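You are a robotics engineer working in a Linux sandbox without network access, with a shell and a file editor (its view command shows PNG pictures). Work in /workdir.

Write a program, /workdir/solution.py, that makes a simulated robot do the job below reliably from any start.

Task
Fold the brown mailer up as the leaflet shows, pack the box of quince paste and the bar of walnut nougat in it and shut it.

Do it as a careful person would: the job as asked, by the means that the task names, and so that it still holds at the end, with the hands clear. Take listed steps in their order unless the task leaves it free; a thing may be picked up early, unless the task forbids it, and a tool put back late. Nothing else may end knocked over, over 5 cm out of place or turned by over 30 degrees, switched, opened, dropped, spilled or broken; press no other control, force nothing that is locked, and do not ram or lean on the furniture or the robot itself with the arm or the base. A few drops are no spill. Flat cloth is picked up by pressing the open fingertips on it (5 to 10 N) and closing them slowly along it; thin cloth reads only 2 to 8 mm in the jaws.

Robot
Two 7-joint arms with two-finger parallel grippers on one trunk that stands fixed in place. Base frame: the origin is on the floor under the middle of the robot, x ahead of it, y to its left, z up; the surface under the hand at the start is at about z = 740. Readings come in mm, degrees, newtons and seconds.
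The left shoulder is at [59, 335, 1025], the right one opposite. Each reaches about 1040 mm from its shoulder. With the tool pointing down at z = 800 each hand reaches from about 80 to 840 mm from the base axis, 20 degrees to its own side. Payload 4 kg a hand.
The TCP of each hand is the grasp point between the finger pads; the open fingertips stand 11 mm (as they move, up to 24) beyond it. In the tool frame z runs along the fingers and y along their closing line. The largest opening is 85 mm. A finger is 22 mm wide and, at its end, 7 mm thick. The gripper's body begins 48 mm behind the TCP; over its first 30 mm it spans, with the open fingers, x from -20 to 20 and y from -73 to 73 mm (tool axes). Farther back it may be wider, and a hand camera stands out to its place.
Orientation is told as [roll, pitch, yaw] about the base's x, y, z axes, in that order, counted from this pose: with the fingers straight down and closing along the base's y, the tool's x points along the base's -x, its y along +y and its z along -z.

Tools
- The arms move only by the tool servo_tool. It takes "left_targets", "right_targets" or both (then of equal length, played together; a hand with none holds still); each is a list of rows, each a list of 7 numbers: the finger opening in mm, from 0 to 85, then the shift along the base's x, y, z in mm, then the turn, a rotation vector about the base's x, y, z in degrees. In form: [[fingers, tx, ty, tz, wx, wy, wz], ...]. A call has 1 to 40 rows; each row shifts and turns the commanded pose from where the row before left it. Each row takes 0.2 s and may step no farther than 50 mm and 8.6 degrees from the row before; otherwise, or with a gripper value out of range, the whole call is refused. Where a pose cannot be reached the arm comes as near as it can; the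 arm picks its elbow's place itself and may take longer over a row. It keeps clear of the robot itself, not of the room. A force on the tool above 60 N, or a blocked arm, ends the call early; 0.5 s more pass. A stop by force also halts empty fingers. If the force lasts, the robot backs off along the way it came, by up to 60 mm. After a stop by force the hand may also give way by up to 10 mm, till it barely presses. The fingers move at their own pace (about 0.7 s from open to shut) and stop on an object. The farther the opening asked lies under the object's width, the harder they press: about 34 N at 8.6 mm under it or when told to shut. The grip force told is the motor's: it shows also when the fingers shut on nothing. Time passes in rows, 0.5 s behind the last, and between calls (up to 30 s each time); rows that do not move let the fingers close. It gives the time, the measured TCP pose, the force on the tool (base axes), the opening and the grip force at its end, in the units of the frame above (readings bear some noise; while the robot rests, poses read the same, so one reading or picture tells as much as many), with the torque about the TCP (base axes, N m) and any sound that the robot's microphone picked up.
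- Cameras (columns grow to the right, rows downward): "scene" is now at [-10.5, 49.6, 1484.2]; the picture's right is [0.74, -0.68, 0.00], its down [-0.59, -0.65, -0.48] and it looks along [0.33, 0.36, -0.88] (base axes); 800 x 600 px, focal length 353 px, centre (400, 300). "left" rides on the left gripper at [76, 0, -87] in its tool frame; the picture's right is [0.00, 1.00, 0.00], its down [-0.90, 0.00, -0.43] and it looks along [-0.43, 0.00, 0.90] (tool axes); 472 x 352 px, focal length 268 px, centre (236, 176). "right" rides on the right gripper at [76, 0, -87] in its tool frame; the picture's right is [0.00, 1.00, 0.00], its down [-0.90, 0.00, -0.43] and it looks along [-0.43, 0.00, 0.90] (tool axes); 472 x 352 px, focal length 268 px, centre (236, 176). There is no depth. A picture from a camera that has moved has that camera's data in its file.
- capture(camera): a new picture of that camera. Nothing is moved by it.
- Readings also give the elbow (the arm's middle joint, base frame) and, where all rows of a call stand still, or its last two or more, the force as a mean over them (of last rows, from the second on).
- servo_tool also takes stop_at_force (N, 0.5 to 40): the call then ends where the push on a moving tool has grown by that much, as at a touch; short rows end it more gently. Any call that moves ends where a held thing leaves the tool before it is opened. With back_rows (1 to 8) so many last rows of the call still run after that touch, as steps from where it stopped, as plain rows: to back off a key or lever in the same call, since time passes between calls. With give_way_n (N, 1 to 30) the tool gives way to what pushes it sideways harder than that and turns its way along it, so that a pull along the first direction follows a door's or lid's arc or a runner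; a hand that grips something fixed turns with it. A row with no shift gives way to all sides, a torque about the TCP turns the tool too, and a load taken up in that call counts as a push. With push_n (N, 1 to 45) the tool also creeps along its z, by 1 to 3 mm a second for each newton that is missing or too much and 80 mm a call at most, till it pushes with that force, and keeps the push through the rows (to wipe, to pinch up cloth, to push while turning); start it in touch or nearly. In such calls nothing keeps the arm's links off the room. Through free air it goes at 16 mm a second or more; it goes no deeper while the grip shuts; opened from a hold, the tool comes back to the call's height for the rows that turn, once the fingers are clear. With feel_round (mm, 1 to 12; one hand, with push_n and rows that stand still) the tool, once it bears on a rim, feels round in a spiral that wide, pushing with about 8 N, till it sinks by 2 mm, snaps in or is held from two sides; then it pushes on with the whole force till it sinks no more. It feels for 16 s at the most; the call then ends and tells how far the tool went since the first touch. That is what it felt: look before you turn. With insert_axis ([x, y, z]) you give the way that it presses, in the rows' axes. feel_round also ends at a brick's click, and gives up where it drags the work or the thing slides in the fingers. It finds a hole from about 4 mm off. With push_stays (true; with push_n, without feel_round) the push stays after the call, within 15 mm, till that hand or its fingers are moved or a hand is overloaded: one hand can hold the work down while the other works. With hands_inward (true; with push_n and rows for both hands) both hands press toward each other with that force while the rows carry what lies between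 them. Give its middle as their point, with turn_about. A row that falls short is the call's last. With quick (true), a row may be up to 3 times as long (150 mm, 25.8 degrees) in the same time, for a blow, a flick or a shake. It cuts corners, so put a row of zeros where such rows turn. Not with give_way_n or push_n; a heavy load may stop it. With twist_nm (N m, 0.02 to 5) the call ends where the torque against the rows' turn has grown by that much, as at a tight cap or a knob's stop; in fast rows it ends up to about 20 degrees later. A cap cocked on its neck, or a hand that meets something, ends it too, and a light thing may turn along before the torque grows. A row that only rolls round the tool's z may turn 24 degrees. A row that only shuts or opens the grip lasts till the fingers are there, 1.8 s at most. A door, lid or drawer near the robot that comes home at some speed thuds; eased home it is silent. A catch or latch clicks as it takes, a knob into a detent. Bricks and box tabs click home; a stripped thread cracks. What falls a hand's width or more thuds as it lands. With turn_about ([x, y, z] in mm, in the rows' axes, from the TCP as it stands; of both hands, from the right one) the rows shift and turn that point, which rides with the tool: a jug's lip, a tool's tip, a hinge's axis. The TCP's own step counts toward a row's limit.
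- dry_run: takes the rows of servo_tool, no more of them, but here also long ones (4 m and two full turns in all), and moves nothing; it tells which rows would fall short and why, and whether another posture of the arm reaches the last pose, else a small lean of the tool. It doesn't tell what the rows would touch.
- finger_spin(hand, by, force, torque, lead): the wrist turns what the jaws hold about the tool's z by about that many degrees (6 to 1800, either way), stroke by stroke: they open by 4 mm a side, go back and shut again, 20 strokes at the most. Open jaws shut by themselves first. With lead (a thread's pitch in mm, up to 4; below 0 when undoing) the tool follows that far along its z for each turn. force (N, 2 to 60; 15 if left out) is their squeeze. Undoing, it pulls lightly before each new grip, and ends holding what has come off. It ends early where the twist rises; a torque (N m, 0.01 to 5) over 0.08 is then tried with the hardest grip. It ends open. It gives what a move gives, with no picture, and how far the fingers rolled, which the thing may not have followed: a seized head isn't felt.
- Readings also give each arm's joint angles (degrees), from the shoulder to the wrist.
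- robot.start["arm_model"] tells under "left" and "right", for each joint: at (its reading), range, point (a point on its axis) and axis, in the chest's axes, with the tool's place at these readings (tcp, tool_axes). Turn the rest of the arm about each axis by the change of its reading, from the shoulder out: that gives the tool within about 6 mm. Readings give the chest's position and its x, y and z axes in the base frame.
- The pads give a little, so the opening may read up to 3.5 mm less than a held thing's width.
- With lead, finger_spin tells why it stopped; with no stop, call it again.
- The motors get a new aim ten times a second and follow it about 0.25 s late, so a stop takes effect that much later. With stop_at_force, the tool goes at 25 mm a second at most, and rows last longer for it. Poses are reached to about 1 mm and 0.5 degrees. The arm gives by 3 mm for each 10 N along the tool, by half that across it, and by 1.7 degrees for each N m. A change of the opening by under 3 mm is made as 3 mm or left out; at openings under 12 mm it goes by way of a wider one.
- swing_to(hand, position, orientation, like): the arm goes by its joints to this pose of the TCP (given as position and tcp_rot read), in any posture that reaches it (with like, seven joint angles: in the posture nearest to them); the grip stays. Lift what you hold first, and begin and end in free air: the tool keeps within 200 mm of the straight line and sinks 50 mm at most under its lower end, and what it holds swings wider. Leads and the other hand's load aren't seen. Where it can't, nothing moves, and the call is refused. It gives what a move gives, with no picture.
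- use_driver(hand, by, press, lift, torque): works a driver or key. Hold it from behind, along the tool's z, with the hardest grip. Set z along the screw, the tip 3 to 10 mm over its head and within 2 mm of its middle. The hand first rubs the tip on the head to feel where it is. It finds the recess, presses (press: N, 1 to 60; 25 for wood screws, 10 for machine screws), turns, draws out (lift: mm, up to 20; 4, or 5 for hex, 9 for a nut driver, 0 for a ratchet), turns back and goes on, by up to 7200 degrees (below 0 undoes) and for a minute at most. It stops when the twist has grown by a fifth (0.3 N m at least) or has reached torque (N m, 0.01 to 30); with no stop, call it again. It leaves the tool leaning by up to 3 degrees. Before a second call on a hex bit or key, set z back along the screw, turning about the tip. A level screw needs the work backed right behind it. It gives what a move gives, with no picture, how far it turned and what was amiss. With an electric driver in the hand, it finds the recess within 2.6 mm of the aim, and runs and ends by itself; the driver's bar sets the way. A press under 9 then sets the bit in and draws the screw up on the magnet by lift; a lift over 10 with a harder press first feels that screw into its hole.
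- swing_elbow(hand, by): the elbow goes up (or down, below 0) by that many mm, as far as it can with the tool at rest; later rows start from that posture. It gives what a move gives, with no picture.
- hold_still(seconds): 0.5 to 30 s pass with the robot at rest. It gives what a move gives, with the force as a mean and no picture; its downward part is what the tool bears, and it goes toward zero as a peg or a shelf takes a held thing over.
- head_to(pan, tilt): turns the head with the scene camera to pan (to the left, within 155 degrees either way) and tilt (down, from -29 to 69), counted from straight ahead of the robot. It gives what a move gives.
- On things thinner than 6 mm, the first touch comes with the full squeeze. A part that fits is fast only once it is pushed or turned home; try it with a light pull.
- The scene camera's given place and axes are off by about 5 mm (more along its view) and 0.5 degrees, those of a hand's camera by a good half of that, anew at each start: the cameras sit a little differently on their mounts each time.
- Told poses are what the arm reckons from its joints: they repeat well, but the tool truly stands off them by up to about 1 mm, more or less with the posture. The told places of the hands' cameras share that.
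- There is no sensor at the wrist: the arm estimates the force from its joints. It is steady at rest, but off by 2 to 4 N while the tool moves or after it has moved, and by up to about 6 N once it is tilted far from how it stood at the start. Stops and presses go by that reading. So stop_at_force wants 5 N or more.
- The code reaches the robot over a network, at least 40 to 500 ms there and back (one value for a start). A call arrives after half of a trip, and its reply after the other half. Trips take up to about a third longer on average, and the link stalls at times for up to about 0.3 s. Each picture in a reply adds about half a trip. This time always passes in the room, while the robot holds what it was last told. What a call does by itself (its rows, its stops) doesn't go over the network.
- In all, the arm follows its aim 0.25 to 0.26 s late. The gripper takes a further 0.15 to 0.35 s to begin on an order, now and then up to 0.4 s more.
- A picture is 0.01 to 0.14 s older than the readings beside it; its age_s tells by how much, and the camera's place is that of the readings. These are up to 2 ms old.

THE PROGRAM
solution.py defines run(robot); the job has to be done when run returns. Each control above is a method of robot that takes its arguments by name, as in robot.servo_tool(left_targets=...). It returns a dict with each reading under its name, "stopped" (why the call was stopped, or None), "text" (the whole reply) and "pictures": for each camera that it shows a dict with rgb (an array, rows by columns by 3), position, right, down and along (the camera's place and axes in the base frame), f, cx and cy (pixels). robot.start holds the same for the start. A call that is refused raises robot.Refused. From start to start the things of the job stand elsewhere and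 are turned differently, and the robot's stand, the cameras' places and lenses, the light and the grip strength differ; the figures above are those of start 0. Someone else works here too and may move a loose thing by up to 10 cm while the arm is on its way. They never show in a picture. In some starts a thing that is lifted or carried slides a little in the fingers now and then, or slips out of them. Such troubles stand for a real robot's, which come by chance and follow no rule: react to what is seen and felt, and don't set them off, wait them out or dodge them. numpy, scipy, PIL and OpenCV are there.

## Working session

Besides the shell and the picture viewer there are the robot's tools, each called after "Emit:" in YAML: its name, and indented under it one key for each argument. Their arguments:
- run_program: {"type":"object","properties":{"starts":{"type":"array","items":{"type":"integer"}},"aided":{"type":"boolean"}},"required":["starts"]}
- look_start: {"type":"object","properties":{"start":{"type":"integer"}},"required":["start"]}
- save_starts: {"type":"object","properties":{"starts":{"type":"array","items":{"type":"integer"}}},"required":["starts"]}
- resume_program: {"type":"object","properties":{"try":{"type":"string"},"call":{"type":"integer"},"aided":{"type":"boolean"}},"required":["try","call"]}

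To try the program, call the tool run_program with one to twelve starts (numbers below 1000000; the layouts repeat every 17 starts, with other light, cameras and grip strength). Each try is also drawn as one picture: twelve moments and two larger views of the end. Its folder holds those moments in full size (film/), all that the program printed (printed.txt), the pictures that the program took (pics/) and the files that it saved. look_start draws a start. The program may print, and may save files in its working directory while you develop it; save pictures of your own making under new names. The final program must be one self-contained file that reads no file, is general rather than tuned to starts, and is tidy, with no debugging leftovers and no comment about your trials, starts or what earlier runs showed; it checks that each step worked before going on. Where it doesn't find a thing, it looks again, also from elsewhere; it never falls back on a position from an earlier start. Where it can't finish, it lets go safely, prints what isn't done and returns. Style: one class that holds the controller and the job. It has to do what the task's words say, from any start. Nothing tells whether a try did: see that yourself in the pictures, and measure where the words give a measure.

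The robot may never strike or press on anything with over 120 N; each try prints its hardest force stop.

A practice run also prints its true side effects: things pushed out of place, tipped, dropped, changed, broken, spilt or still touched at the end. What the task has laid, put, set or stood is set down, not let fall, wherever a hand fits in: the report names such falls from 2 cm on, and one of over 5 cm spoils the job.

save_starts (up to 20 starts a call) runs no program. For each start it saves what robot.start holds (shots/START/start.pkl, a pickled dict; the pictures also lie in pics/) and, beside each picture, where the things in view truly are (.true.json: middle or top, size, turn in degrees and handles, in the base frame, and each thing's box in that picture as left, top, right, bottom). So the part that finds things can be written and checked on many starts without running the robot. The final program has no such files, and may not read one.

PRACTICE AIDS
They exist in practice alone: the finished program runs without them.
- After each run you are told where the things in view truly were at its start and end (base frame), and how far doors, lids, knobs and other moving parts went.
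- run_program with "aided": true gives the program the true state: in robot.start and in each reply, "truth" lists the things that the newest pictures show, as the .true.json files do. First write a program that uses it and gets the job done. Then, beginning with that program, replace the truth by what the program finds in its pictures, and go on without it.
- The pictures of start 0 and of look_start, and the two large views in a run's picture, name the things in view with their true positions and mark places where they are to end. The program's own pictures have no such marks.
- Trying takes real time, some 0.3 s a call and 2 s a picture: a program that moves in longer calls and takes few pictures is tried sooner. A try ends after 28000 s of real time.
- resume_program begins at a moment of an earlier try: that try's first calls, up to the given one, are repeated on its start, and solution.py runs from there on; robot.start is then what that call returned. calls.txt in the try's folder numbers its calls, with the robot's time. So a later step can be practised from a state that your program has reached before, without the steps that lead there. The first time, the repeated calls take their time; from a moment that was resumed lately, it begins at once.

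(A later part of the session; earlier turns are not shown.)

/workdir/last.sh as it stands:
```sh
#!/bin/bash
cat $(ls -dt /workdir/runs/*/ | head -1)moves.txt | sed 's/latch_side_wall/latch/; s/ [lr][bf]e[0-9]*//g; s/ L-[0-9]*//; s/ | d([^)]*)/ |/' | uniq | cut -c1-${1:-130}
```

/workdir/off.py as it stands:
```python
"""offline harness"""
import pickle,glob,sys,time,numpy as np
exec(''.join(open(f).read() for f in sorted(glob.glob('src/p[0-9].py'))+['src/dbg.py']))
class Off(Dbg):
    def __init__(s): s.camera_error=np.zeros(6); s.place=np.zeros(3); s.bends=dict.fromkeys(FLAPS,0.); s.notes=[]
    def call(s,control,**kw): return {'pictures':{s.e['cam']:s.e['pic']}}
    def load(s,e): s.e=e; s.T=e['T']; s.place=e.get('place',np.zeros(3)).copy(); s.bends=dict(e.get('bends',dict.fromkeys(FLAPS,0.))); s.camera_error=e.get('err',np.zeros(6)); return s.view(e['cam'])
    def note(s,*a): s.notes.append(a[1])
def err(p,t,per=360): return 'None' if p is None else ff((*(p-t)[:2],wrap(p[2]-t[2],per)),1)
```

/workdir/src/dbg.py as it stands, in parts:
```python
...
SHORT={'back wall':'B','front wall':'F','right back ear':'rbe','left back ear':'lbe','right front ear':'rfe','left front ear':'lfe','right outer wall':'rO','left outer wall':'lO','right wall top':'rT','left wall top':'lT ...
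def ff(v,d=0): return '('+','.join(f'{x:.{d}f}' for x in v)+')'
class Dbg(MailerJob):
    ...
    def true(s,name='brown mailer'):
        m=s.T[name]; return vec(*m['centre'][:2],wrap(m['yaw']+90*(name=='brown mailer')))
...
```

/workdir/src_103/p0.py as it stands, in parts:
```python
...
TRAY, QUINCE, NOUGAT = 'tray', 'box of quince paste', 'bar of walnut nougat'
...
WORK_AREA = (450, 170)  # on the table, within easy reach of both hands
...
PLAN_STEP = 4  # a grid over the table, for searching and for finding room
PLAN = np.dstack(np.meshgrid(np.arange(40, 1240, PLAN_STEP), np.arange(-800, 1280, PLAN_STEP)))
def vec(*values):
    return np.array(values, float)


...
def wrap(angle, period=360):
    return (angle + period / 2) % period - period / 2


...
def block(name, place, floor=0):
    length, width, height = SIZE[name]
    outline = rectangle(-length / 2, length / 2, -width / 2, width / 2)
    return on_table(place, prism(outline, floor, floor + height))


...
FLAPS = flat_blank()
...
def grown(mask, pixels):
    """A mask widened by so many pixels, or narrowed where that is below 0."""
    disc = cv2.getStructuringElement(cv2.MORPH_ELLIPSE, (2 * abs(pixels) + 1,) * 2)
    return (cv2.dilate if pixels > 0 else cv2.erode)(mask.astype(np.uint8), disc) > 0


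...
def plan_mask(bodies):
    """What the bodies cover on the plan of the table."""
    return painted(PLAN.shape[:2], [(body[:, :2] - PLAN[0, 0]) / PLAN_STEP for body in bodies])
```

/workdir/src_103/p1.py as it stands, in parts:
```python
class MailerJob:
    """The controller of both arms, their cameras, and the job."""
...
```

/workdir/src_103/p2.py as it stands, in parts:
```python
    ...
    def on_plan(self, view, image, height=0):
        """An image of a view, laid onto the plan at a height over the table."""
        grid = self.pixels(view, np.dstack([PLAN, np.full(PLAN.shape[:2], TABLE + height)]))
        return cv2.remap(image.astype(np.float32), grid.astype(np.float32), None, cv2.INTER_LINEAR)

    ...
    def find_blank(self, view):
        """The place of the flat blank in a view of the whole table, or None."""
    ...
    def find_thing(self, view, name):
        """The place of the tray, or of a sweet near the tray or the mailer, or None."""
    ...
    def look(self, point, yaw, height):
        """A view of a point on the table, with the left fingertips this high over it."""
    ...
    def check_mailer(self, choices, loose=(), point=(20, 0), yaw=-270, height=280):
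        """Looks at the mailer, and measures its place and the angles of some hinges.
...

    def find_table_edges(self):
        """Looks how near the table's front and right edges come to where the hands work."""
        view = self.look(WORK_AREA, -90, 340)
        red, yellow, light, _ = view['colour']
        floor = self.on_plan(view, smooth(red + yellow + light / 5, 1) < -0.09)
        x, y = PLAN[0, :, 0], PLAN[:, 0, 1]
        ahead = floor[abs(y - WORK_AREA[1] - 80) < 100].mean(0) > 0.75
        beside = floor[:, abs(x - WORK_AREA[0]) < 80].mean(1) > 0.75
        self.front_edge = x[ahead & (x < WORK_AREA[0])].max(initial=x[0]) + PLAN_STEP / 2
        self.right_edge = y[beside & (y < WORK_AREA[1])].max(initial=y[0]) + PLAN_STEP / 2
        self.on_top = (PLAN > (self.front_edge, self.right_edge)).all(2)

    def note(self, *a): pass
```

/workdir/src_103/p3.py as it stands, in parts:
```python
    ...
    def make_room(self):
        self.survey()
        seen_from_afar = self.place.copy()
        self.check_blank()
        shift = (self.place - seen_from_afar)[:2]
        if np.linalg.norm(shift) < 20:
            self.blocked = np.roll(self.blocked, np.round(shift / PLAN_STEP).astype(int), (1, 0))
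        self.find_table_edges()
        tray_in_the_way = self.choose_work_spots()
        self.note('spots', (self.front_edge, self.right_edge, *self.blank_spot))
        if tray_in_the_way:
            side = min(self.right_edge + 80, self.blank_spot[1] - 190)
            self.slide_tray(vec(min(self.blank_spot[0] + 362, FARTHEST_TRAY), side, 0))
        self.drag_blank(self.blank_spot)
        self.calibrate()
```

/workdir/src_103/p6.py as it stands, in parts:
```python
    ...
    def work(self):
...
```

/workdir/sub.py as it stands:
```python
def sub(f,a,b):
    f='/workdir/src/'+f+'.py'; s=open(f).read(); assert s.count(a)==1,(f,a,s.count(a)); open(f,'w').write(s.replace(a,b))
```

```bash
cd /workdir; ./last.sh | tail -n +8
```

```text
[9] latch:1052 r(27.8,-94.2,20.4) F(2,3,-1) g9.1/24.7 | B91 F91 rO90 rI122
[10] latch:1056 l(-0.7,99.8,48.8) F(1,3,2) g20.1/0.0 | B91 F91 rO90 rI121
[11] latch:1057 r(28.7,-95.2,19.8) F(-1,-3,5) g9.9/7.3 | B90 F91 rO90 rI121
[12] latch:1057 r(28.8,-95.4,19.4) F(-1,-1,13) g9.5/6.7 | B90 F91 rO90 rI120
[13] latch:1057 r(28.8,-95.3,18.7) F(-2,-3,19) g9.5/6.6 | B90 F91 rO90 rI117
[14] latch:1057 r(28.5,-95.3,17.5) F(1,-1,22) g9.5/7.1 | B90 F90 rO90 rI105
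[15] latch:1057 r(28.4,-95.2,15.9) F(-2,-3,30) g9.1/7.1 | B90 F90 rO90 rI99 heard: click, click
[16] latch:1057 r(28.4,-95.4,15.5) F(0,-2,36) g9.1/7.1 | B90 F90 rO90 rI94
[17] latch:1057 r(28.4,-95.3,15.0) F(-0,-2,40) g9.1/7.4 | B90 F90 rO90 rI92
[18] latch:1058 r(27.2,-93.8,13.7) F(-2,-1,44) g13.3/0.8 | B90 F90 rO90 rI87
[19] latch:1059 r(28.6,-94.8,17.8) F(0,-2,-1) g13.3/0.9 | B90 F90 rO90 rI87
[20] latch:1063 r(28.9,-105.3,34.6) F(1,1,-2) g30.4/0.1 | B90 F90 rO90 rI87
[21] latch:1066 r(28.5,-105.1,128.8) F(0,1,-2) g30.4/0.1 | B90 rO90 rI87
[22] let_go:360 l(-0.4,98.9,148.4) F(1,1,-3) g19.4/0.1 | B90 F90 rO90 rI87
[22] ---- end
```

Emit:
save_starts:
  starts: [300,301,302,303,304,305,306,307,308,309,310,311,312,313,314,315,316,317,318,319]

```text
shots/300: start.pkl, pics/000_scene.true.json, pics/000_right.true.json, pics/000_left.true.json
shots/301: start.pkl, pics/000_scene.true.json, pics/000_right.true.json, pics/000_left.true.json
shots/302: start.pkl, pics/000_scene.true.json, pics/000_right.true.json, pics/000_left.true.json
shots/303: start.pkl, pics/000_scene.true.json, pics/000_right.true.json, pics/000_left.true.json
shots/304: start.pkl, pics/000_scene.true.json, pics/000_right.true.json, pics/000_left.true.json
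shots/305: start.pkl, pics/000_scene.true.json, pics/000_right.true.json, pics/000_left.true.json
shots/306: start.pkl, pics/000_scene.true.json, pics/000_right.true.json, pics/000_left.true.json
shots/307: start.pkl, pics/000_scene.true.json, pics/000_right.true.json, pics/000_left.true.json
shots/308: start.pkl, pics/000_scene.true.json, pics/000_right.true.json, pics/000_left.true.json
shots/309: start.pkl, pics/000_scene.true.json, pics/000_right.true.json, pics/000_left.true.json
shots/310: start.pkl, pics/000_scene.true.json, pics/000_right.true.json, pics/000_left.true.json
shots/311: start.pkl, pics/000_scene.true.json, pics/000_right.true.json, pics/000_left.true.json
shots/312: start.pkl, pics/000_scene.true.json, pics/000_right.true.json, pics/000_left.true.json
shots/313: start.pkl, pics/000_scene.true.json, pics/000_right.true.json, pics/000_left.true.json
shots/314: start.pkl, pics/000_scene.true.json, pics/000_right.true.json, pics/000_left.true.json
shots/315: start.pkl, pics/000_scene.true.json, pics/000_right.true.json, pics/000_left.true.json
shots/316: start.pkl, pics/000_scene.true.json, pics/000_right.true.json, pics/000_left.true.json
shots/317: start.pkl, pics/000_scene.true.json, pics/000_right.true.json, pics/000_left.true.json
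shots/318: start.pkl, pics/000_scene.true.json, pics/000_right.true.json, pics/000_left.true.json
shots/319: start.pkl, pics/000_scene.true.json, pics/000_right.true.json, pics/000_left.true.json
```

Emit:
save_starts:
  starts: [320,321,322,323,324,325,326,327,328,329,330,331,332,333,334,335,336,337,338,339]

```text
shots/320: start.pkl, pics/000_scene.true.json, pics/000_right.true.json, pics/000_left.true.json
shots/321: start.pkl, pics/000_scene.true.json, pics/000_right.true.json, pics/000_left.true.json
shots/322: start.pkl, pics/000_scene.true.json, pics/000_right.true.json, pics/000_left.true.json
shots/323: start.pkl, pics/000_scene.true.json, pics/000_right.true.json, pics/000_left.true.json
shots/324: start.pkl, pics/000_scene.true.json, pics/000_right.true.json, pics/000_left.true.json
shots/325: start.pkl, pics/000_scene.true.json, pics/000_right.true.json, pics/000_left.true.json
shots/326: start.pkl, pics/000_scene.true.json, pics/000_right.true.json, pics/000_left.true.json
shots/327: start.pkl, pics/000_scene.true.json, pics/000_right.true.json, pics/000_left.true.json
shots/328: start.pkl, pics/000_scene.true.json, pics/000_right.true.json, pics/000_left.true.json
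shots/329: start.pkl, pics/000_scene.true.json, pics/000_right.true.json, pics/000_left.true.json
shots/330: start.pkl, pics/000_scene.true.json, pics/000_right.true.json, pics/000_left.true.json
shots/331: start.pkl, pics/000_scene.true.json, pics/000_right.true.json, pics/000_left.true.json
shots/332: start.pkl, pics/000_scene.true.json, pics/000_right.true.json, pics/000_left.true.json
shots/333: start.pkl, pics/000_scene.true.json, pics/000_right.true.json, pics/000_left.true.json
shots/334: start.pkl, pics/000_scene.true.json, pics/000_right.true.json, pics/000_left.true.json
shots/335: start.pkl, pics/000_scene.true.json, pics/000_right.true.json, pics/000_left.true.json
shots/336: start.pkl, pics/000_scene.true.json, pics/000_right.true.json, pics/000_left.true.json
shots/337: start.pkl, pics/000_scene.true.json, pics/000_right.true.json, pics/000_left.true.json
shots/338: start.pkl, pics/000_scene.true.json, pics/000_right.true.json, pics/000_left.true.json
shots/339: start.pkl, pics/000_scene.true.json, pics/000_right.true.json, pics/000_left.true.json
```

Emit:
save_starts:
  starts: [340,341,342,343,344,345,346,347,348,349,350,351,352,353,354,238,240,241,242,250]

```text
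shots/340: start.pkl, pics/000_scene.true.json, pics/000_right.true.json, pics/000_left.true.json
shots/341: start.pkl, pics/000_scene.true.json, pics/000_right.true.json, pics/000_left.true.json
shots/342: start.pkl, pics/000_scene.true.json, pics/000_right.true.json, pics/000_left.true.json
shots/343: start.pkl, pics/000_scene.true.json, pics/000_right.true.json, pics/000_left.true.json
shots/344: start.pkl, pics/000_scene.true.json, pics/000_right.true.json, pics/000_left.true.json
shots/345: start.pkl, pics/000_scene.true.json, pics/000_right.true.json, pics/000_left.true.json
shots/346: start.pkl, pics/000_scene.true.json, pics/000_right.true.json, pics/000_left.true.json
shots/347: start.pkl, pics/000_scene.true.json, pics/000_right.true.json, pics/000_left.true.json
shots/348: start.pkl, pics/000_scene.true.json, pics/000_right.true.json, pics/000_left.true.json
shots/349: start.pkl, pics/000_scene.true.json, pics/000_right.true.json, pics/000_left.true.json
shots/350: start.pkl, pics/000_scene.true.json, pics/000_right.true.json, pics/000_left.true.json
shots/351: start.pkl, pics/000_scene.true.json, pics/000_right.true.json, pics/000_left.true.json
shots/352: start.pkl, pics/000_scene.true.json, pics/000_right.true.json, pics/000_left.true.json
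shots/353: start.pkl, pics/000_scene.true.json, pics/000_right.true.json, pics/000_left.true.json
shots/354: start.pkl, pics/000_scene.true.json, pics/000_right.true.json, pics/000_left.true.json
shots/238: start.pkl, pics/000_scene.true.json, pics/000_right.true.json, pics/000_left.true.json
shots/240: start.pkl, pics/000_scene.true.json, pics/000_right.true.json, pics/000_left.true.json
shots/241: start.pkl, pics/000_scene.true.json, pics/000_right.true.json, pics/000_left.true.json
shots/242: start.pkl, pics/000_scene.true.json, pics/000_right.true.json, pics/000_left.true.json
shots/250: start.pkl, pics/000_scene.true.json, pics/000_right.true.json, pics/000_left.true.json
```

```bash
cd /workdir; python - <<'E'
import glob
from PIL import Image, ImageDraw
S=[238,240,241,242,250]+list(range(300,355))
W,H=150,150
out=Image.new('RGB',(W*10,H*6))
for i,s in enumerate(S):
    f=glob.glob(f'shots/{s}/pics/*left.png')[0]
    im=Image.open(f).convert('RGB').resize((W,H)); ImageDraw.Draw(im).text((4,4),str(s),fill=(0,255,255))
    out.paste(im,(i%10*W,i//10*H))
out.save('pics/a.png')
E
```

```text
(no output)
```

View /workdir/pics/a.png

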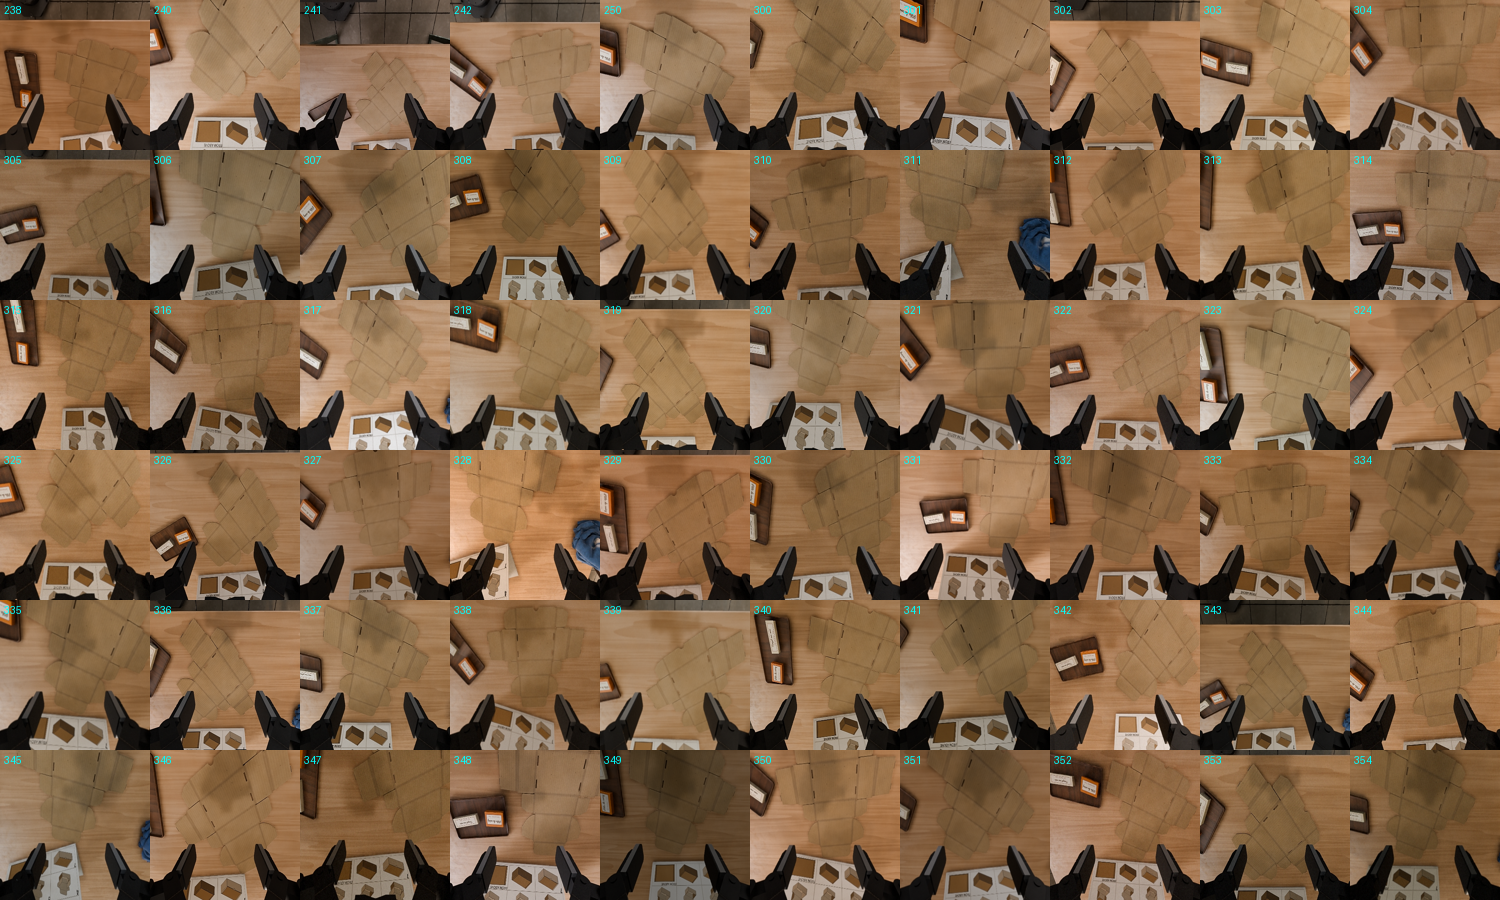

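```bash
cd /workdir; cat >> off.py <<'E'
import json
from PIL import Image
def filepic(f,place=(0,0,0),cam='left'):
    pic=json.load(open(f[:-3]+'json')); pic['rgb']=np.array(Image.open(f).convert('RGB'))
    for k in('position','right','down','along'): pic[k]=np.array(pic[k])
    return dict(n=0,cam=cam,pic=pic,T={},seen=[],place=vec(*place),bends=dict.fromkeys(FLAPS,0.),err=np.zeros(6))
E
cat > w33.py <<'E'
from off import *
c=Off(); tiles=[]
for d in sorted(x for a in sys.argv[1:] for x in glob.glob(f'runs/{a}*/')):
    fs=sorted(glob.glob(d+'pics/*_left.png'))
    if len(fs)<5: continue
    v=c.load(filepic(fs[2]))
    light=c.on_plan(v,v['colour'][2]+5)
    im=np.dstack([c.on_plan(v,v['rgb'][...,k]) for k in range(3)])[120:340,:200]
    tiles.append(im)
while len(tiles)%7: tiles.append(tiles[0]*0)
Image.fromarray(np.vstack([np.hstack(tiles[i:i+7]) for i in range(0,len(tiles),7)]).astype(np.uint8)).save('pics/a.png')
E
python w33.py 10[123]
```

```text
(no output)
```

View /workdir/pics/a.png

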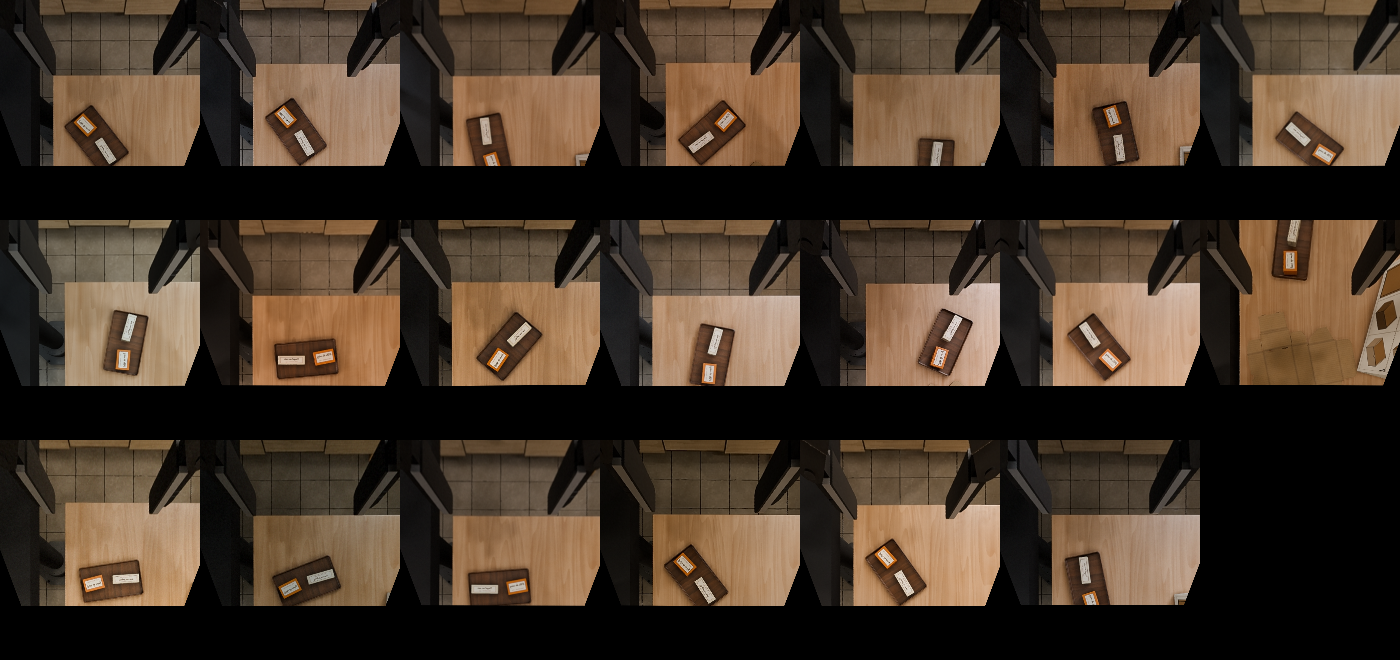

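```bash
cd /workdir; python - <<'E'
from sub import sub
s=open('src/p2.py').read()
a=s.index("    def find_table_edges")
s=s[:a]+'''    def find_table_edges(self):
        """Looks for the table's front and right edges: straight steps down in brightness."""
        def edge(axis):
            step = np.roll(light, -2, 1 - axis) - np.roll(light, 2, 1 - axis) > 0.25
            band = ~tray & (abs(PLAN[..., 1 - axis] - WORK_AREA[1 - axis] - 20) < 140)
            straight = (band * (step - 0.7)).sum(axis, keepdims=True) > 0
            return PLAN[..., axis].max(where=straight & (PLAN[..., axis] < WORK_AREA[axis] - 80),
                                       initial=PLAN[0, 0, axis]) - 1.5 * PLAN_STEP

        view = self.look(WORK_AREA, -90, 340)
        light = self.on_plan(view, view['colour'][0] + view['colour'][2])
        tray = grown(plan_mask([block(TRAY, self.things[TRAY])]) > 0, 6)
        self.front_edge, self.right_edge = edge(0), edge(1)
        self.on_top = (PLAN > (self.front_edge, self.right_edge)).all(2)

'''
open('src/p2.py','w').write(s)
sub('p3',"side = min(self.right_edge + 80, self.blank_spot[1] - 190)","side = self.blank_spot[1] - np.clip(self.blank_spot[1] - self.right_edge - 80, 190, 250)")
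E
head -3 src/p3.py; cat > w33.py <<'E'
from off import *
c=Off()
for d in sorted(x for a in sys.argv[1:] for x in glob.glob(f'runs/{a}*/')):
    fs=sorted(glob.glob(d+'pics/*_left.png')); sc=sorted(glob.glob(d+'pics/*_scene.png'))
    if len(fs)<5 or len(sc)<2: continue
    v=c.load(filepic(sc[1],cam='scene')); c.things={TRAY:c.find_thing(v,TRAY)}
    v=c.load(filepic(fs[2])); c.look=lambda *a:v; c.find_table_edges()
    print(f'{int(d[14:-1])%17}:{c.front_edge:.0f},{c.right_edge:.0f}',end=' ')
E
python w33.py 09[679] 10[0123] | tr ' ' '\n' | sort -n | tr '\n' ' '
```

```text
    # ------------------------------------------------------------------ making room

    def until(self, done, action, check, what, tries=3):
0:250,-22 1:246,-66 1:246,-74 2:250,-18 3:302,-66 4:250,-70 5:198,-806 5:202,-806 6:298,-74 6:302,-74 7:254,-22 7:254,-22 8:250,-22 8:254,-26 9:250,-18 9:254,-14 10:250,-22 10:250,-22 11:250,-66 11:254,-62 12:246,-22 12:250,-18 13:302,-70 14:254,-66 15:250,-22 16:298,-74 
```

```bash
cd /workdir; cat > ex/cheat.py <<'E'
QUIET=True
def job(c): c.work()
def _fb(s,view):
    p=MailerJob.find_blank(s,view); t=s.true()
    if p is None or np.hypot(*(p-t)[:2])>25 or abs(wrap(p[2]-t[2]))>8: print(f'[{s.n}] FIX blank',p); return t
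    return p
def _ft(s,view,name):
    p=MailerJob.find_thing(s,view,name); n='walnut sweets tray' if name==TRAY else name
    if n not in s.seen: return p
    t=s.true(n); t[2]+=90*(name==TRAY)
    if p is None or np.hypot(*(p-t)[:2])>(15 if name==TRAY else 7) or abs(wrap(p[2]-t[2],180))>8:
        print(f'[{s.n}] FIX',name[-6:],None if p is None else ff(p-t)); return t
    return p
def _cm(s,choices,loose=(),*a,**k):
    v=MailerJob.check_mailer(s,choices,loose,*a,**k); bad=[]
    if 'brown mailer' in s.seen:
        d=s.true()-s.place
        if (abs(d)>(3.5,3.5,1.8)).any(): bad.append(ff(d,1)); s.place=s.true()
    for h in [*choices,*loose]:
        if 'brown mailer '+h in s.seen:
            t=s.T['brown mailer '+h]['now']
            if abs(t-s.bends[h])>11: bad.append(f'{SHORT[h]}{s.bends[h]:.0f}/{t:.0f}'); s.bends[h]=t
    if bad: print(f'[{s.n}] FIX',*bad)
    return v
Dbg.find_blank=_fb; Dbg.find_thing=_ft; Dbg.check_mailer=_cm
E
./mk cheat; python - <<'E'
from off import *
c=Off(); L=pickle.load(open('runs/104_start245/log.pkl','rb'))
for e in L[:5]:
    v=c.load(e); print(e['n'],c.find_thing(v,TRAY),c.true('walnut sweets tray'),'walnut sweets tray' in e['seen'])
E
```

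```text
6 [452.17139395 235.09075314 160.27666129] [ 462.  248. -111.] False
8 [461.15692209 245.08097887 158.73217995] [ 462.  248. -111.] False
10 [462.41252091 249.91460777 159.77791969] [ 462.  248. -111.] True
13 [462.95769196 246.15944352 159.24716813] [ 462.  248. -111.] True
20 [7.63750749e+02 5.54562470e+01 1.79775790e-01] [765.  56. -90.] True
```

Emit:
run_program:
  starts: [238,240,241,242,250,349,345,328,331,348,323,347]
  aided: true

```text
start 238: the program ran to its end; ended at 996 s after 334 calls; force stops 0; side effects: gift tray was pushed out of place; picture: runs/112_start238/film.png
truly, at the start (base frame, mm): brown mailer middle [446.0, 616.0, 741.0], turned -103.0 degrees; box of quince paste middle [531.0, 228.0, 753.0], turned 169.0 degrees; brown mailer inside top [450.0, 616.0, 743.0], turned -103.0 degrees; bar of walnut nougat middle [407.0, 239.0, 753.0], turned 180.0 degrees; brown mailer right front ear middle [335.0, 524.0, 741.0], turned to -0.0 degrees (shut 90.0, open 0.0); brown mailer right wall top middle [409.0, 459.0, 741.0], turned to 0.0 degrees (shut 90.0, open 0.0); brown mailer right outer wall middle [418.0, 494.0, 741.0], turned to -0.0 degrees (shut 90.0, open 0.0); brown mailer right inner wall middle [401.0, 424.0, 741.0], turned to 0.0 degrees (shut 90.0, open 0.0); brown mailer front wall middle [360.0, 637.0, 741.0], turned to 0.0 degrees (shut 90.0, open 0.0); brown mailer right back ear middle [505.0, 485.0, 741.0], turned to 0.0 degrees (shut 90.0, open 0.0); brown mailer back wall middle [533.0, 596.0, 741.0], turned to -0.0 degrees (shut 90.0, open 0.0); walnut sweets tray middle [463.0, 234.0, 746.0], turned 85.0 degrees; brown mailer right lid wing middle [594.0, 473.0, 741.0],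 turned to 0.0 degrees (shut 90.0, open 0.0); brown mailer left front ear middle [387.0, 748.0, 741.0], turned to -0.0 degrees (shut 90.0, open 0.0); brown mailer left outer wall middle [475.0, 739.0, 741.0], turned to -0.0 degrees (shut 90.0, open 0.0); brown mailer lid middle [618.0, 576.0, 741.0], turned to -0.0 degrees (shut 90.0, open 0.0)
truly, at the end (base frame, mm): brown mailer middle [496.0, 242.0, 741.0], turned -90.0 degrees; box of quince paste middle [831.0, 53.0, 753.0], turned 174.0 degrees; brown mailer inside top [500.0, 242.0, 743.0], turned -90.0 degrees; bar of walnut nougat middle [707.0, 53.0, 753.0], turned -175.0 degrees; brown mailer tuck flap middle [606.0, 242.0, 935.0], turned to 1.0 degrees (shut 90.0, open 0.0); brown mailer lid middle [576.0, 242.0, 858.0], turned to -19.8 degrees (shut 90.0, open 0.0); brown mailer left lid wing middle [576.0, 348.0, 857.0], turned to -1.4 degrees (shut 90.0, open 0.0); brown mailer right lid wing middle [576.0, 136.0, 857.0], turned to -1.3 degrees (shut 90.0, open 0.0); brown mailer right wall top middle [497.0, 152.0, 807.0], turned to 89.0 degrees (shut 90.0, open 0.0); brown mailer left back ear middle [530.0, 339.0, 773.0], turned to 75.2 degrees (shut 90.0, open 0.0); brown mailer back wall middle [554.0, 242.0, 774.0], turned to 88.0 degrees (shut 90.0, open 0.0); brown mailer left front ear middle [463.0, 343.0, 772.0], turned to 64.1 degrees (shut 90.0, open 0.0); brown mailer front wall middle [441.0, 242.0, 774.0], turned to 91.2 degrees (shut 90.0, open 0.0); brown mailer left inner wall middle [496.0, 414.0, 776.0], turned to 72.5 degrees (shut 90.0, open 0.0); brown mailer right inner wall middle [497.0, 156.0, 775.0], turned to 90.4 degrees (shut 90.0, open 0.0); brown mailer right back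 ear middle [529.0, 152.0, 774.0], turned to 89.5 degrees (shut 90.0, open 0.0)
truly, parts that move: brown mailer right front ear turns from 90 (shut) to 0 (open) degrees: -0 at the start, -35.5 to 159.7 on the way, 89.5 at the end; brown mailer right wall top turns from 90 (shut) to 0 (open) degrees: 0 at the start, 0 to 93 on the way, 89 at the end; brown mailer right outer wall turns from 90 (shut) to 0 (open) degrees: -0 at the start, -0 to 98.7 on the way, 89.6 at the end; brown mailer right inner wall turns from 90 (shut) to 0 (open) degrees: 0 at the start, 0 to 124.4 on the way, 90.4 at the end; brown mailer front wall turns from 90 (shut) to 0 (open) degrees: 0 at the start, 0 to 149.7 on the way, 91.2 at the end; brown mailer right back ear turns from 90 (shut) to 0 (open) degrees: 0 at the start, -23.6 to 152.2 on the way, 89.5 at the end; brown mailer back wall turns from 90 (shut) to 0 (open) degrees: -0 at the start, -0 to 146.1 on the way, 88 at the end; brown mailer right lid wing turns from 90 (shut) to 0 (open) degrees: 0 at the start, -1.4 to 0.1 on the way, -1.3 at the end
[11] spots | d(-0,-2,0) (250.0,-22.0,403.0,241.0,0.0)
[55] calibrated | d(0.2,-0.2,0.9) (-1.2,-3.7,3.8,-0.5,0.0,0.2)
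[111] FIX B96/70 L7/-14 T-11/1
A try to lock the left wall broke off: the wall is not between the jaws
[253] RETRY lock the left wall
A try to lock the left wall broke off: the wall is not between the jaws
[292] FIX (-5.1,9.2,-2.0) lI16/66
[292] RETRY lock the left wall
A try to lock the left wall broke off: the wall is not between the jaws
[331] FIX (-4.9,8.1,-1.9) lI22/72
Giving up: could not lock the left wall. Not done: fold up the walls, pack the sweets, shut the mailer, put the tray back.

start 240: the program ran to its end; ended at 1230 s after 459 calls; force stops 1, the hardest at 60 N; side effects: none; picture: runs/112_start240/film.png
truly, at the start (base frame, mm): brown mailer middle [419.0, 646.0, 741.0], turned -129.0 degrees; box of quince paste middle [476.0, 291.0, 753.0], turned -85.0 degrees; brown mailer inside top [422.0, 644.0, 743.0], turned -129.0 degrees; bar of walnut nougat middle [499.0, 169.0, 753.0], turned -74.0 degrees; brown mailer back wall middle [488.0, 590.0, 741.0], turned to -0.0 degrees (shut 90.0, open 0.0); brown mailer lid middle [556.0, 535.0, 741.0], turned to -0.0 degrees (shut 90.0, open 0.0); brown mailer right back ear middle [414.0, 502.0, 741.0], turned to 0.0 degrees (shut 90.0, open 0.0); brown mailer right lid wing middle [489.0, 452.0, 741.0], turned to 0.0 degrees (shut 90.0, open 0.0); brown mailer left lid wing middle [623.0, 617.0, 741.0], turned to 0.0 degrees (shut 90.0, open 0.0); brown mailer left back ear middle [560.0, 680.0, 741.0], turned to 0.0 degrees (shut 90.0, open 0.0); brown mailer tuck flap middle [620.0, 482.0, 741.0], turned to -0.0 degrees (shut 90.0, open 0.0); brown mailer right outer wall middle [339.0, 549.0, 741.0], turned to -0.0 degrees (shut 90.0, open 0.0); brown mailer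 left outer wall middle [499.0, 744.0, 741.0], turned to -0.0 degrees (shut 90.0, open 0.0); brown mailer right wall top middle [316.0, 521.0, 741.0], turned to 0.0 degrees (shut 90.0, open 0.0); brown mailer front wall middle [350.0, 702.0, 741.0], turned to 0.0 degrees (shut 90.0, open 0.0); brown mailer left wall top middle [521.0, 772.0, 741.0], turned to 0.0 degrees (shut 90.0, open 0.0)
truly, at the end (base frame, mm): walnut sweets tray middle [489.0, 224.0, 746.0], turned -169.0 degrees; brown mailer right wall top middle [513.0, 431.0, 807.0], turned to 88.8 degrees (shut 90.0, open 0.0); brown mailer right outer wall middle [513.0, 428.0, 774.0], turned to 89.6 degrees (shut 90.0, open 0.0); brown mailer right lid wing middle [515.0, 440.0, 781.0], turned to 91.9 degrees (shut 90.0, open 0.0); brown mailer lid middle [516.0, 521.0, 805.0], turned to 90.7 degrees (shut 90.0, open 0.0); brown mailer front wall middle [459.0, 523.0, 774.0], turned to 89.4 degrees (shut 90.0, open 0.0); brown mailer back wall middle [572.0, 520.0, 774.0], turned to 90.8 degrees (shut 90.0, open 0.0); brown mailer left wall top middle [518.0, 611.0, 806.0], turned to 92.2 degrees (shut 90.0, open 0.0)
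truly, parts that move: brown mailer back wall turns from 90 (shut) to 0 (open) degrees: -0 at the start, -0 to 143.6 on the way, 90.8 at the end; brown mailer lid turns from 90 (shut) to 0 (open) degrees: -0 at the start, -53 to 91.5 on the way, 90.7 at the end; brown mailer right back ear turns from 90 (shut) to 0 (open) degrees: 0 at the start, -18.5 to 150.4 on the way, 89.5 at the end; brown mailer right lid wing turns from 90 (shut) to 0 (open) degrees: 0 at the start, -1 to 172 on the way, 91.9 at the end; brown mailer left lid wing turns from 90 (shut) to 0 (open) degrees: 0 at the start, -6.7 to 172 on the way, 92.2 at the end; brown mailer left back ear turns from 90 (shut) to 0 (open) degrees: 0 at the start, -18.5 to 147.5 on the way, 89.5 at the end; brown mailer tuck flap turns from 90 (shut) to 0 (open) degrees: -0 at the start, -2.7 to 113.7 on the way, 88.9 at the end; brown mailer right outer wall turns from 90 (shut) to 0 (open) degrees: -0 at the start, -0 to 98.8 on the way, 89.6 at the end
[12] spots | d(4,1,-0) (250.0,-22.0,403.0,241.0,0.0)
[56] calibrated | d(1.7,-1.2,0.4) (1.5,-3.9,1.5,-0.5,-0.2,0.2)
[79] FIX F8/78 lfe-0/-14
[105] fold_back_wall:930 l(79.5,109.9,130.3) F(2,-1,1) g20.0/0.5 | d(3,-1,-0) B86 rbe-6 lbe-6 rfe-14 lfe-14 L-12 !!stopped in row 1 (right hand): the force on the tool passed its limit at 60 N (the reading
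A try to fold the back wall broke off: stopped in row 1 (right hand): the force on the tool passed its limit at 60 N (the readings are from after the stop); the commanded pose is now the measured one
[137] FIX lfe5/81 F85/69
[310] FIX nougat None
[330] walnut nougat err(0.0,6.3,1.1) at(-23,-20,12) tilt0
[445] FIX (3.7,-0.4,-0.2)
The mailer is folded up, packed and shut.

start 241: the program ran to its end; ended at 1308 s after 476 calls; force stops 0; side effects: none; picture: runs/112_start241/film.png
truly, at the start (base frame, mm): brown mailer middle [519.0, 579.0, 741.0], turned -136.0 degrees; box of quince paste middle [590.0, 233.0, 753.0], turned -72.0 degrees; brown mailer inside top [522.0, 576.0, 743.0], turned -136.0 degrees; bar of walnut nougat middle [641.0, 120.0, 753.0], turned -61.0 degrees; brown mailer right inner wall middle [376.0, 443.0, 741.0], turned to 0.0 degrees (shut 90.0, open 0.0); brown mailer right wall top middle [402.0, 467.0, 741.0], turned to 0.0 degrees (shut 90.0, open 0.0); brown mailer right front ear middle [375.0, 563.0, 741.0], turned to -0.0 degrees (shut 90.0, open 0.0); brown mailer right outer wall middle [428.0, 492.0, 741.0], turned to -0.0 degrees (shut 90.0, open 0.0); walnut sweets tray middle [618.0, 171.0, 746.0], turned -156.0 degrees; brown mailer right back ear middle [496.0, 436.0, 741.0], turned to 0.0 degrees (shut 90.0, open 0.0); brown mailer front wall middle [458.0, 643.0, 741.0], turned to 0.0 degrees (shut 90.0, open 0.0); brown mailer right lid wing middle [564.0, 377.0, 741.0], turned to 0.0 degrees (shut 90.0, open 0.0); brown mailer back wall middle [581.0, 514.0, 741.0], turned to -0.0 degrees (shut 90.0, open 0.0)
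truly, at the end (base frame, mm): walnut sweets tray middle [616.0, 171.0, 746.0], turned -157.0 degrees; brown mailer right wall top middle [513.0, 385.0, 807.0], turned to 88.3 degrees (shut 90.0, open 0.0); brown mailer right outer wall middle [513.0, 382.0, 774.0], turned to 89.6 degrees (shut 90.0, open 0.0); brown mailer right lid wing middle [514.0, 394.0, 781.0], turned to 92.1 degrees (shut 90.0, open 0.0); brown mailer lid middle [517.0, 475.0, 805.0], turned to 90.1 degrees (shut 90.0, open 0.0); brown mailer back wall middle [572.0, 473.0, 774.0], turned to 91.0 degrees (shut 90.0, open 0.0); brown mailer front wall middle [459.0, 477.0, 774.0], turned to 89.3 degrees (shut 90.0, open 0.0)
truly, parts that move: brown mailer right inner wall turns from 90 (shut) to 0 (open) degrees: 0 at the start, 0 to 123 on the way, 91 at the end; brown mailer right wall top turns from 90 (shut) to 0 (open) degrees: 0 at the start, 0 to 93.9 on the way, 88.3 at the end; brown mailer right front ear turns from 90 (shut) to 0 (open) degrees: -0 at the start, -36.8 to 158.1 on the way, 89.5 at the end; brown mailer right outer wall turns from 90 (shut) to 0 (open) degrees: -0 at the start, -0 to 99.2 on the way, 89.6 at the end; brown mailer right back ear turns from 90 (shut) to 0 (open) degrees: 0 at the start, -19.1 to 150.6 on the way, 89.5 at the end; brown mailer front wall turns from 90 (shut) to 0 (open) degrees: 0 at the start, 0 to 150.1 on the way, 89.3 at the end; brown mailer right lid wing turns from 90 (shut) to 0 (open) degrees: 0 at the start, -3 to 172 on the way, 92.1 at the end; brown mailer back wall turns from 90 (shut) to 0 (open) degrees: -0 at the start, -0 to 144.2 on the way, 91 at the end
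[12] spots | d(0,1,0) (302.0,-66.0,455.0,245.0,0.0)
[76] calibrated | d(0.8,-1.6,0.2) (-0.4,-4.8,-2.3,-0.4,0.1,-0.2)
[86] slipped | d(4,-2,0) 
[103] FIX F30/79 lfe0/-20
[170] FIX (3.6,-0.2,-0.3) lbe37/77 lfe-21/84
[191] FIX rfe-2/80
[331] FIX nougat None
[347] FIX nougat (1,11,184)
[379] FIX (3.1,1.5,-2.1) lW64/94
[409] FIX (10.0,-2.6,1.0)
[452] FIX L3/91
[462] FIX (0.5,-4.2,-1.5) L14/90 T103/90
The mailer is folded up, packed and shut.

start 242: the program ran to its end; ended at 1199 s after 433 calls; force stops 0; side effects: none; picture: runs/112_start242/film.png
truly, at the start (base frame, mm): brown mailer middle [404.0, 585.0, 741.0], turned -81.0 degrees; box of quince paste middle [480.0, 243.0, 753.0], turned -135.0 degrees; brown mailer inside top [408.0, 586.0, 743.0], turned -81.0 degrees; bar of walnut nougat middle [402.0, 147.0, 753.0], turned -124.0 degrees; walnut sweets tray middle [437.0, 191.0, 746.0], turned 141.0 degrees; brown mailer right front ear middle [336.0, 457.0, 741.0], turned to -0.0 degrees (shut 90.0, open 0.0); brown mailer front wall middle [316.0, 571.0, 741.0], turned to 0.0 degrees (shut 90.0, open 0.0); brown mailer right outer wall middle [424.0, 461.0, 741.0], turned to -0.0 degrees (shut 90.0, open 0.0); brown mailer right wall top middle [430.0, 425.0, 741.0], turned to 0.0 degrees (shut 90.0, open 0.0); brown mailer right inner wall middle [435.0, 390.0, 741.0], turned to 0.0 degrees (shut 90.0, open 0.0); brown mailer right back ear middle [509.0, 485.0, 741.0], turned to 0.0 degrees (shut 90.0, open 0.0); brown mailer left front ear middle [299.0, 685.0, 741.0], turned to -0.0 degrees (shut 90.0, open 0.0); brown mailer back wall middle [492.0, 599.0, 741.0], turned to -0.0 degrees (shut 90.0, open 0.0); brown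 mailer left outer wall middle [384.0, 709.0, 741.0], turned to -0.0 degrees (shut 90.0, open 0.0); brown mailer left wall top middle [378.0, 745.0, 741.0], turned to 0.0 degrees (shut 90.0, open 0.0); brown mailer left back ear middle [472.0, 712.0, 741.0], turned to 0.0 degrees (shut 90.0, open 0.0)
truly, at the end (base frame, mm): walnut sweets tray middle [434.0, 194.0, 746.0], turned 140.0 degrees; brown mailer right wall top middle [498.0, 404.0, 807.0], turned to 87.8 degrees (shut 90.0, open 0.0); brown mailer right outer wall middle [499.0, 400.0, 774.0], turned to 89.6 degrees (shut 90.0, open 0.0); brown mailer right lid wing middle [499.0, 412.0, 781.0], turned to 90.0 degrees (shut 90.0, open 0.0); brown mailer lid middle [498.0, 494.0, 805.0], turned to 90.7 degrees (shut 90.0, open 0.0); brown mailer front wall middle [440.0, 493.0, 774.0], turned to 89.5 degrees (shut 90.0, open 0.0); brown mailer back wall middle [553.0, 495.0, 774.0], turned to 90.8 degrees (shut 90.0, open 0.0); brown mailer left wall top middle [496.0, 584.0, 806.0], turned to 91.9 degrees (shut 90.0, open 0.0)
truly, parts that move: brown mailer right front ear turns from 90 (shut) to 0 (open) degrees: -0 at the start, -36.2 to 161.2 on the way, 89.5 at the end; brown mailer front wall turns from 90 (shut) to 0 (open) degrees: 0 at the start, 0 to 149.9 on the way, 89.5 at the end; brown mailer right outer wall turns from 90 (shut) to 0 (open) degrees: -0 at the start, -0 to 97.5 on the way, 89.6 at the end; brown mailer right wall top turns from 90 (shut) to 0 (open) degrees: 0 at the start, 0 to 93.2 on the way, 87.8 at the end; brown mailer right inner wall turns from 90 (shut) to 0 (open) degrees: 0 at the start, 0 to 120.9 on the way, 91.6 at the end; brown mailer right back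 ear turns from 90 (shut) to 0 (open) degrees: 0 at the start, -19.5 to 151.6 on the way, 89.5 at the end; brown mailer left front ear turns from 90 (shut) to 0 (open) degrees: -0 at the start, -36.2 to 169 on the way, 89.5 at the end; brown mailer back wall turns from 90 (shut) to 0 (open) degrees: -0 at the start, -0 to 144.3 on the way, 90.8 at the end
[12] spots | d(2,4,-0) (250.0,-70.0,403.0,245.0,0.0)
[47] calibrated | d(2.0,0.4,-0.4) (0.4,-2.3,-2.8,-0.1,0.1,-0.3)
[125] FIX lbe41/74 lfe7/87 F92/75
[288] FIX nougat None
[306] FIX nougat (-1,9,2)
The mailer is folded up, packed and shut.

start 250: the program ran to its end; ended at 1182 s after 449 calls; force stops 0; side effects: none; picture: runs/112_start250/film.png
truly, at the start (base frame, mm): brown mailer middle [456.0, 630.0, 741.0], turned -111.0 degrees; box of quince paste middle [409.0, 326.0, 753.0], turned -108.0 degrees; brown mailer inside top [460.0, 628.0, 743.0], turned -111.0 degrees; bar of walnut nougat middle [384.0, 205.0, 753.0], turned -97.0 degrees; brown mailer front wall middle [373.0, 661.0, 741.0], turned to 0.0 degrees (shut 90.0, open 0.0); brown mailer right front ear middle [334.0, 553.0, 741.0], turned to -0.0 degrees (shut 90.0, open 0.0); brown mailer right outer wall middle [412.0, 512.0, 741.0], turned to -0.0 degrees (shut 90.0, open 0.0); brown mailer right wall top middle [399.0, 478.0, 741.0], turned to 0.0 degrees (shut 90.0, open 0.0); brown mailer back wall middle [540.0, 598.0, 741.0], turned to -0.0 degrees (shut 90.0, open 0.0); brown mailer right back ear middle [498.0, 491.0, 741.0], turned to 0.0 degrees (shut 90.0, open 0.0); brown mailer right inner wall middle [387.0, 445.0, 741.0], turned to 0.0 degrees (shut 90.0, open 0.0); brown mailer left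 front ear middle [415.0, 768.0, 741.0], turned to -0.0 degrees (shut 90.0, open 0.0); brown mailer left outer wall middle [501.0, 747.0, 741.0], turned to -0.0 degrees (shut 90.0, open 0.0); brown mailer left back ear middle [579.0, 706.0, 741.0], turned to 0.0 degrees (shut 90.0, open 0.0); brown mailer left wall top middle [514.0, 781.0, 741.0], turned to 0.0 degrees (shut 90.0, open 0.0); brown mailer lid middle [621.0, 567.0, 741.0], turned to -0.0 degrees (shut 90.0, open 0.0)
truly, at the end (base frame, mm): walnut sweets tray middle [392.0, 265.0, 746.0], turned 168.0 degrees; brown mailer right wall top middle [510.0, 468.0, 807.0], turned to 87.8 degrees (shut 90.0, open 0.0); brown mailer right outer wall middle [510.0, 465.0, 774.0], turned to 89.6 degrees (shut 90.0, open 0.0); brown mailer right lid wing middle [511.0, 476.0, 781.0], turned to 90.0 degrees (shut 90.0, open 0.0); brown mailer lid middle [511.0, 558.0, 805.0], turned to 90.6 degrees (shut 90.0, open 0.0); brown mailer front wall middle [454.0, 559.0, 774.0], turned to 89.5 degrees (shut 90.0, open 0.0)
truly, parts that move: brown mailer front wall turns from 90 (shut) to 0 (open) degrees: 0 at the start, 0 to 150.6 on the way, 89.5 at the end; brown mailer right front ear turns from 90 (shut) to 0 (open) degrees: -0 at the start, -38.8 to 160.3 on the way, 89.5 at the end; brown mailer right outer wall turns from 90 (shut) to 0 (open) degrees: -0 at the start, -0 to 98.2 on the way, 89.6 at the end; brown mailer right wall top turns from 90 (shut) to 0 (open) degrees: 0 at the start, 0 to 93.5 on the way, 87.8 at the end; brown mailer back wall turns from 90 (shut) to 0 (open) degrees: -0 at the start, -0 to 145.2 on the way, 90.8 at the end; brown mailer right back ear turns from 90 (shut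) to 0 (open) degrees: 0 at the start, -21.2 to 150.6 on the way, 89.5 at the end; brown mailer right inner wall turns from 90 (shut) to 0 (open) degrees: 0 at the start, 0 to 124.2 on the way, 91.6 at the end; brown mailer left front ear turns from 90 (shut) to 0 (open) degrees: -0 at the start, -38.8 to 160.1 on the way, 89.5 at the end
[12] spots | d(4,2,-0) (246.0,-22.0,399.0,241.0,0.0)
[59] calibrated | d(0.5,-0.3,0.4) (2.1,-4.2,1.8,-0.3,0.1,0.2)
[69] slipped | d(3,0,0) 
[86] FIX F27/79 lfe-1/-21
[121] FIX F97/79
[142] FIX lfe-0/81 F99/75
[163] FIX F82/70
[302] FIX nougat None
[435] FIX (4.6,0.4,-0.3)
The mailer is folded up, packed and shut.

start 349: the program ran to its end; ended at 984 s after 344 calls; force stops 0; side effects: gift tray was pushed out of place; picture: runs/112_start349/film.png
truly, at the start (base frame, mm): brown mailer middle [444.0, 616.0, 741.0], turned -106.0 degrees; box of quince paste middle [507.0, 265.0, 753.0], turned 169.0 degrees; brown mailer inside top [447.0, 615.0, 743.0], turned -106.0 degrees; bar of walnut nougat middle [383.0, 275.0, 753.0], turned -180.0 degrees; brown mailer back wall middle [529.0, 591.0, 741.0], turned to -0.0 degrees (shut 90.0, open 0.0); brown mailer right back ear middle [496.0, 481.0, 741.0], turned to 0.0 degrees (shut 90.0, open 0.0); brown mailer right outer wall middle [409.0, 495.0, 741.0], turned to -0.0 degrees (shut 90.0, open 0.0); brown mailer lid middle [613.0, 567.0, 741.0], turned to -0.0 degrees (shut 90.0, open 0.0); brown mailer front wall middle [358.0, 640.0, 741.0], turned to 0.0 degrees (shut 90.0, open 0.0); brown mailer right wall top middle [399.0, 460.0, 741.0], turned to 0.0 degrees (shut 90.0, open 0.0); brown mailer left back ear middle [560.0, 702.0, 741.0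], turned to 0.0 degrees (shut 90.0, open 0.0); brown mailer right lid wing middle [584.0, 465.0, 741.0], turned to 0.0 degrees (shut 90.0, open 0.0); brown mailer left outer wall middle [478.0, 737.0, 741.0], turned to -0.0 degrees (shut 90.0, open 0.0); brown mailer right front ear middle [328.0, 529.0, 741.0], turned to -0.0 degrees (shut 90.0, open 0.0); brown mailer right inner wall middle [389.0, 426.0, 741.0], turned to 0.0 degrees (shut 90.0, open 0.0); brown mailer left lid wing middle [643.0, 669.0, 741.0], turned to 0.0 degrees (shut 90.0, open 0.0)
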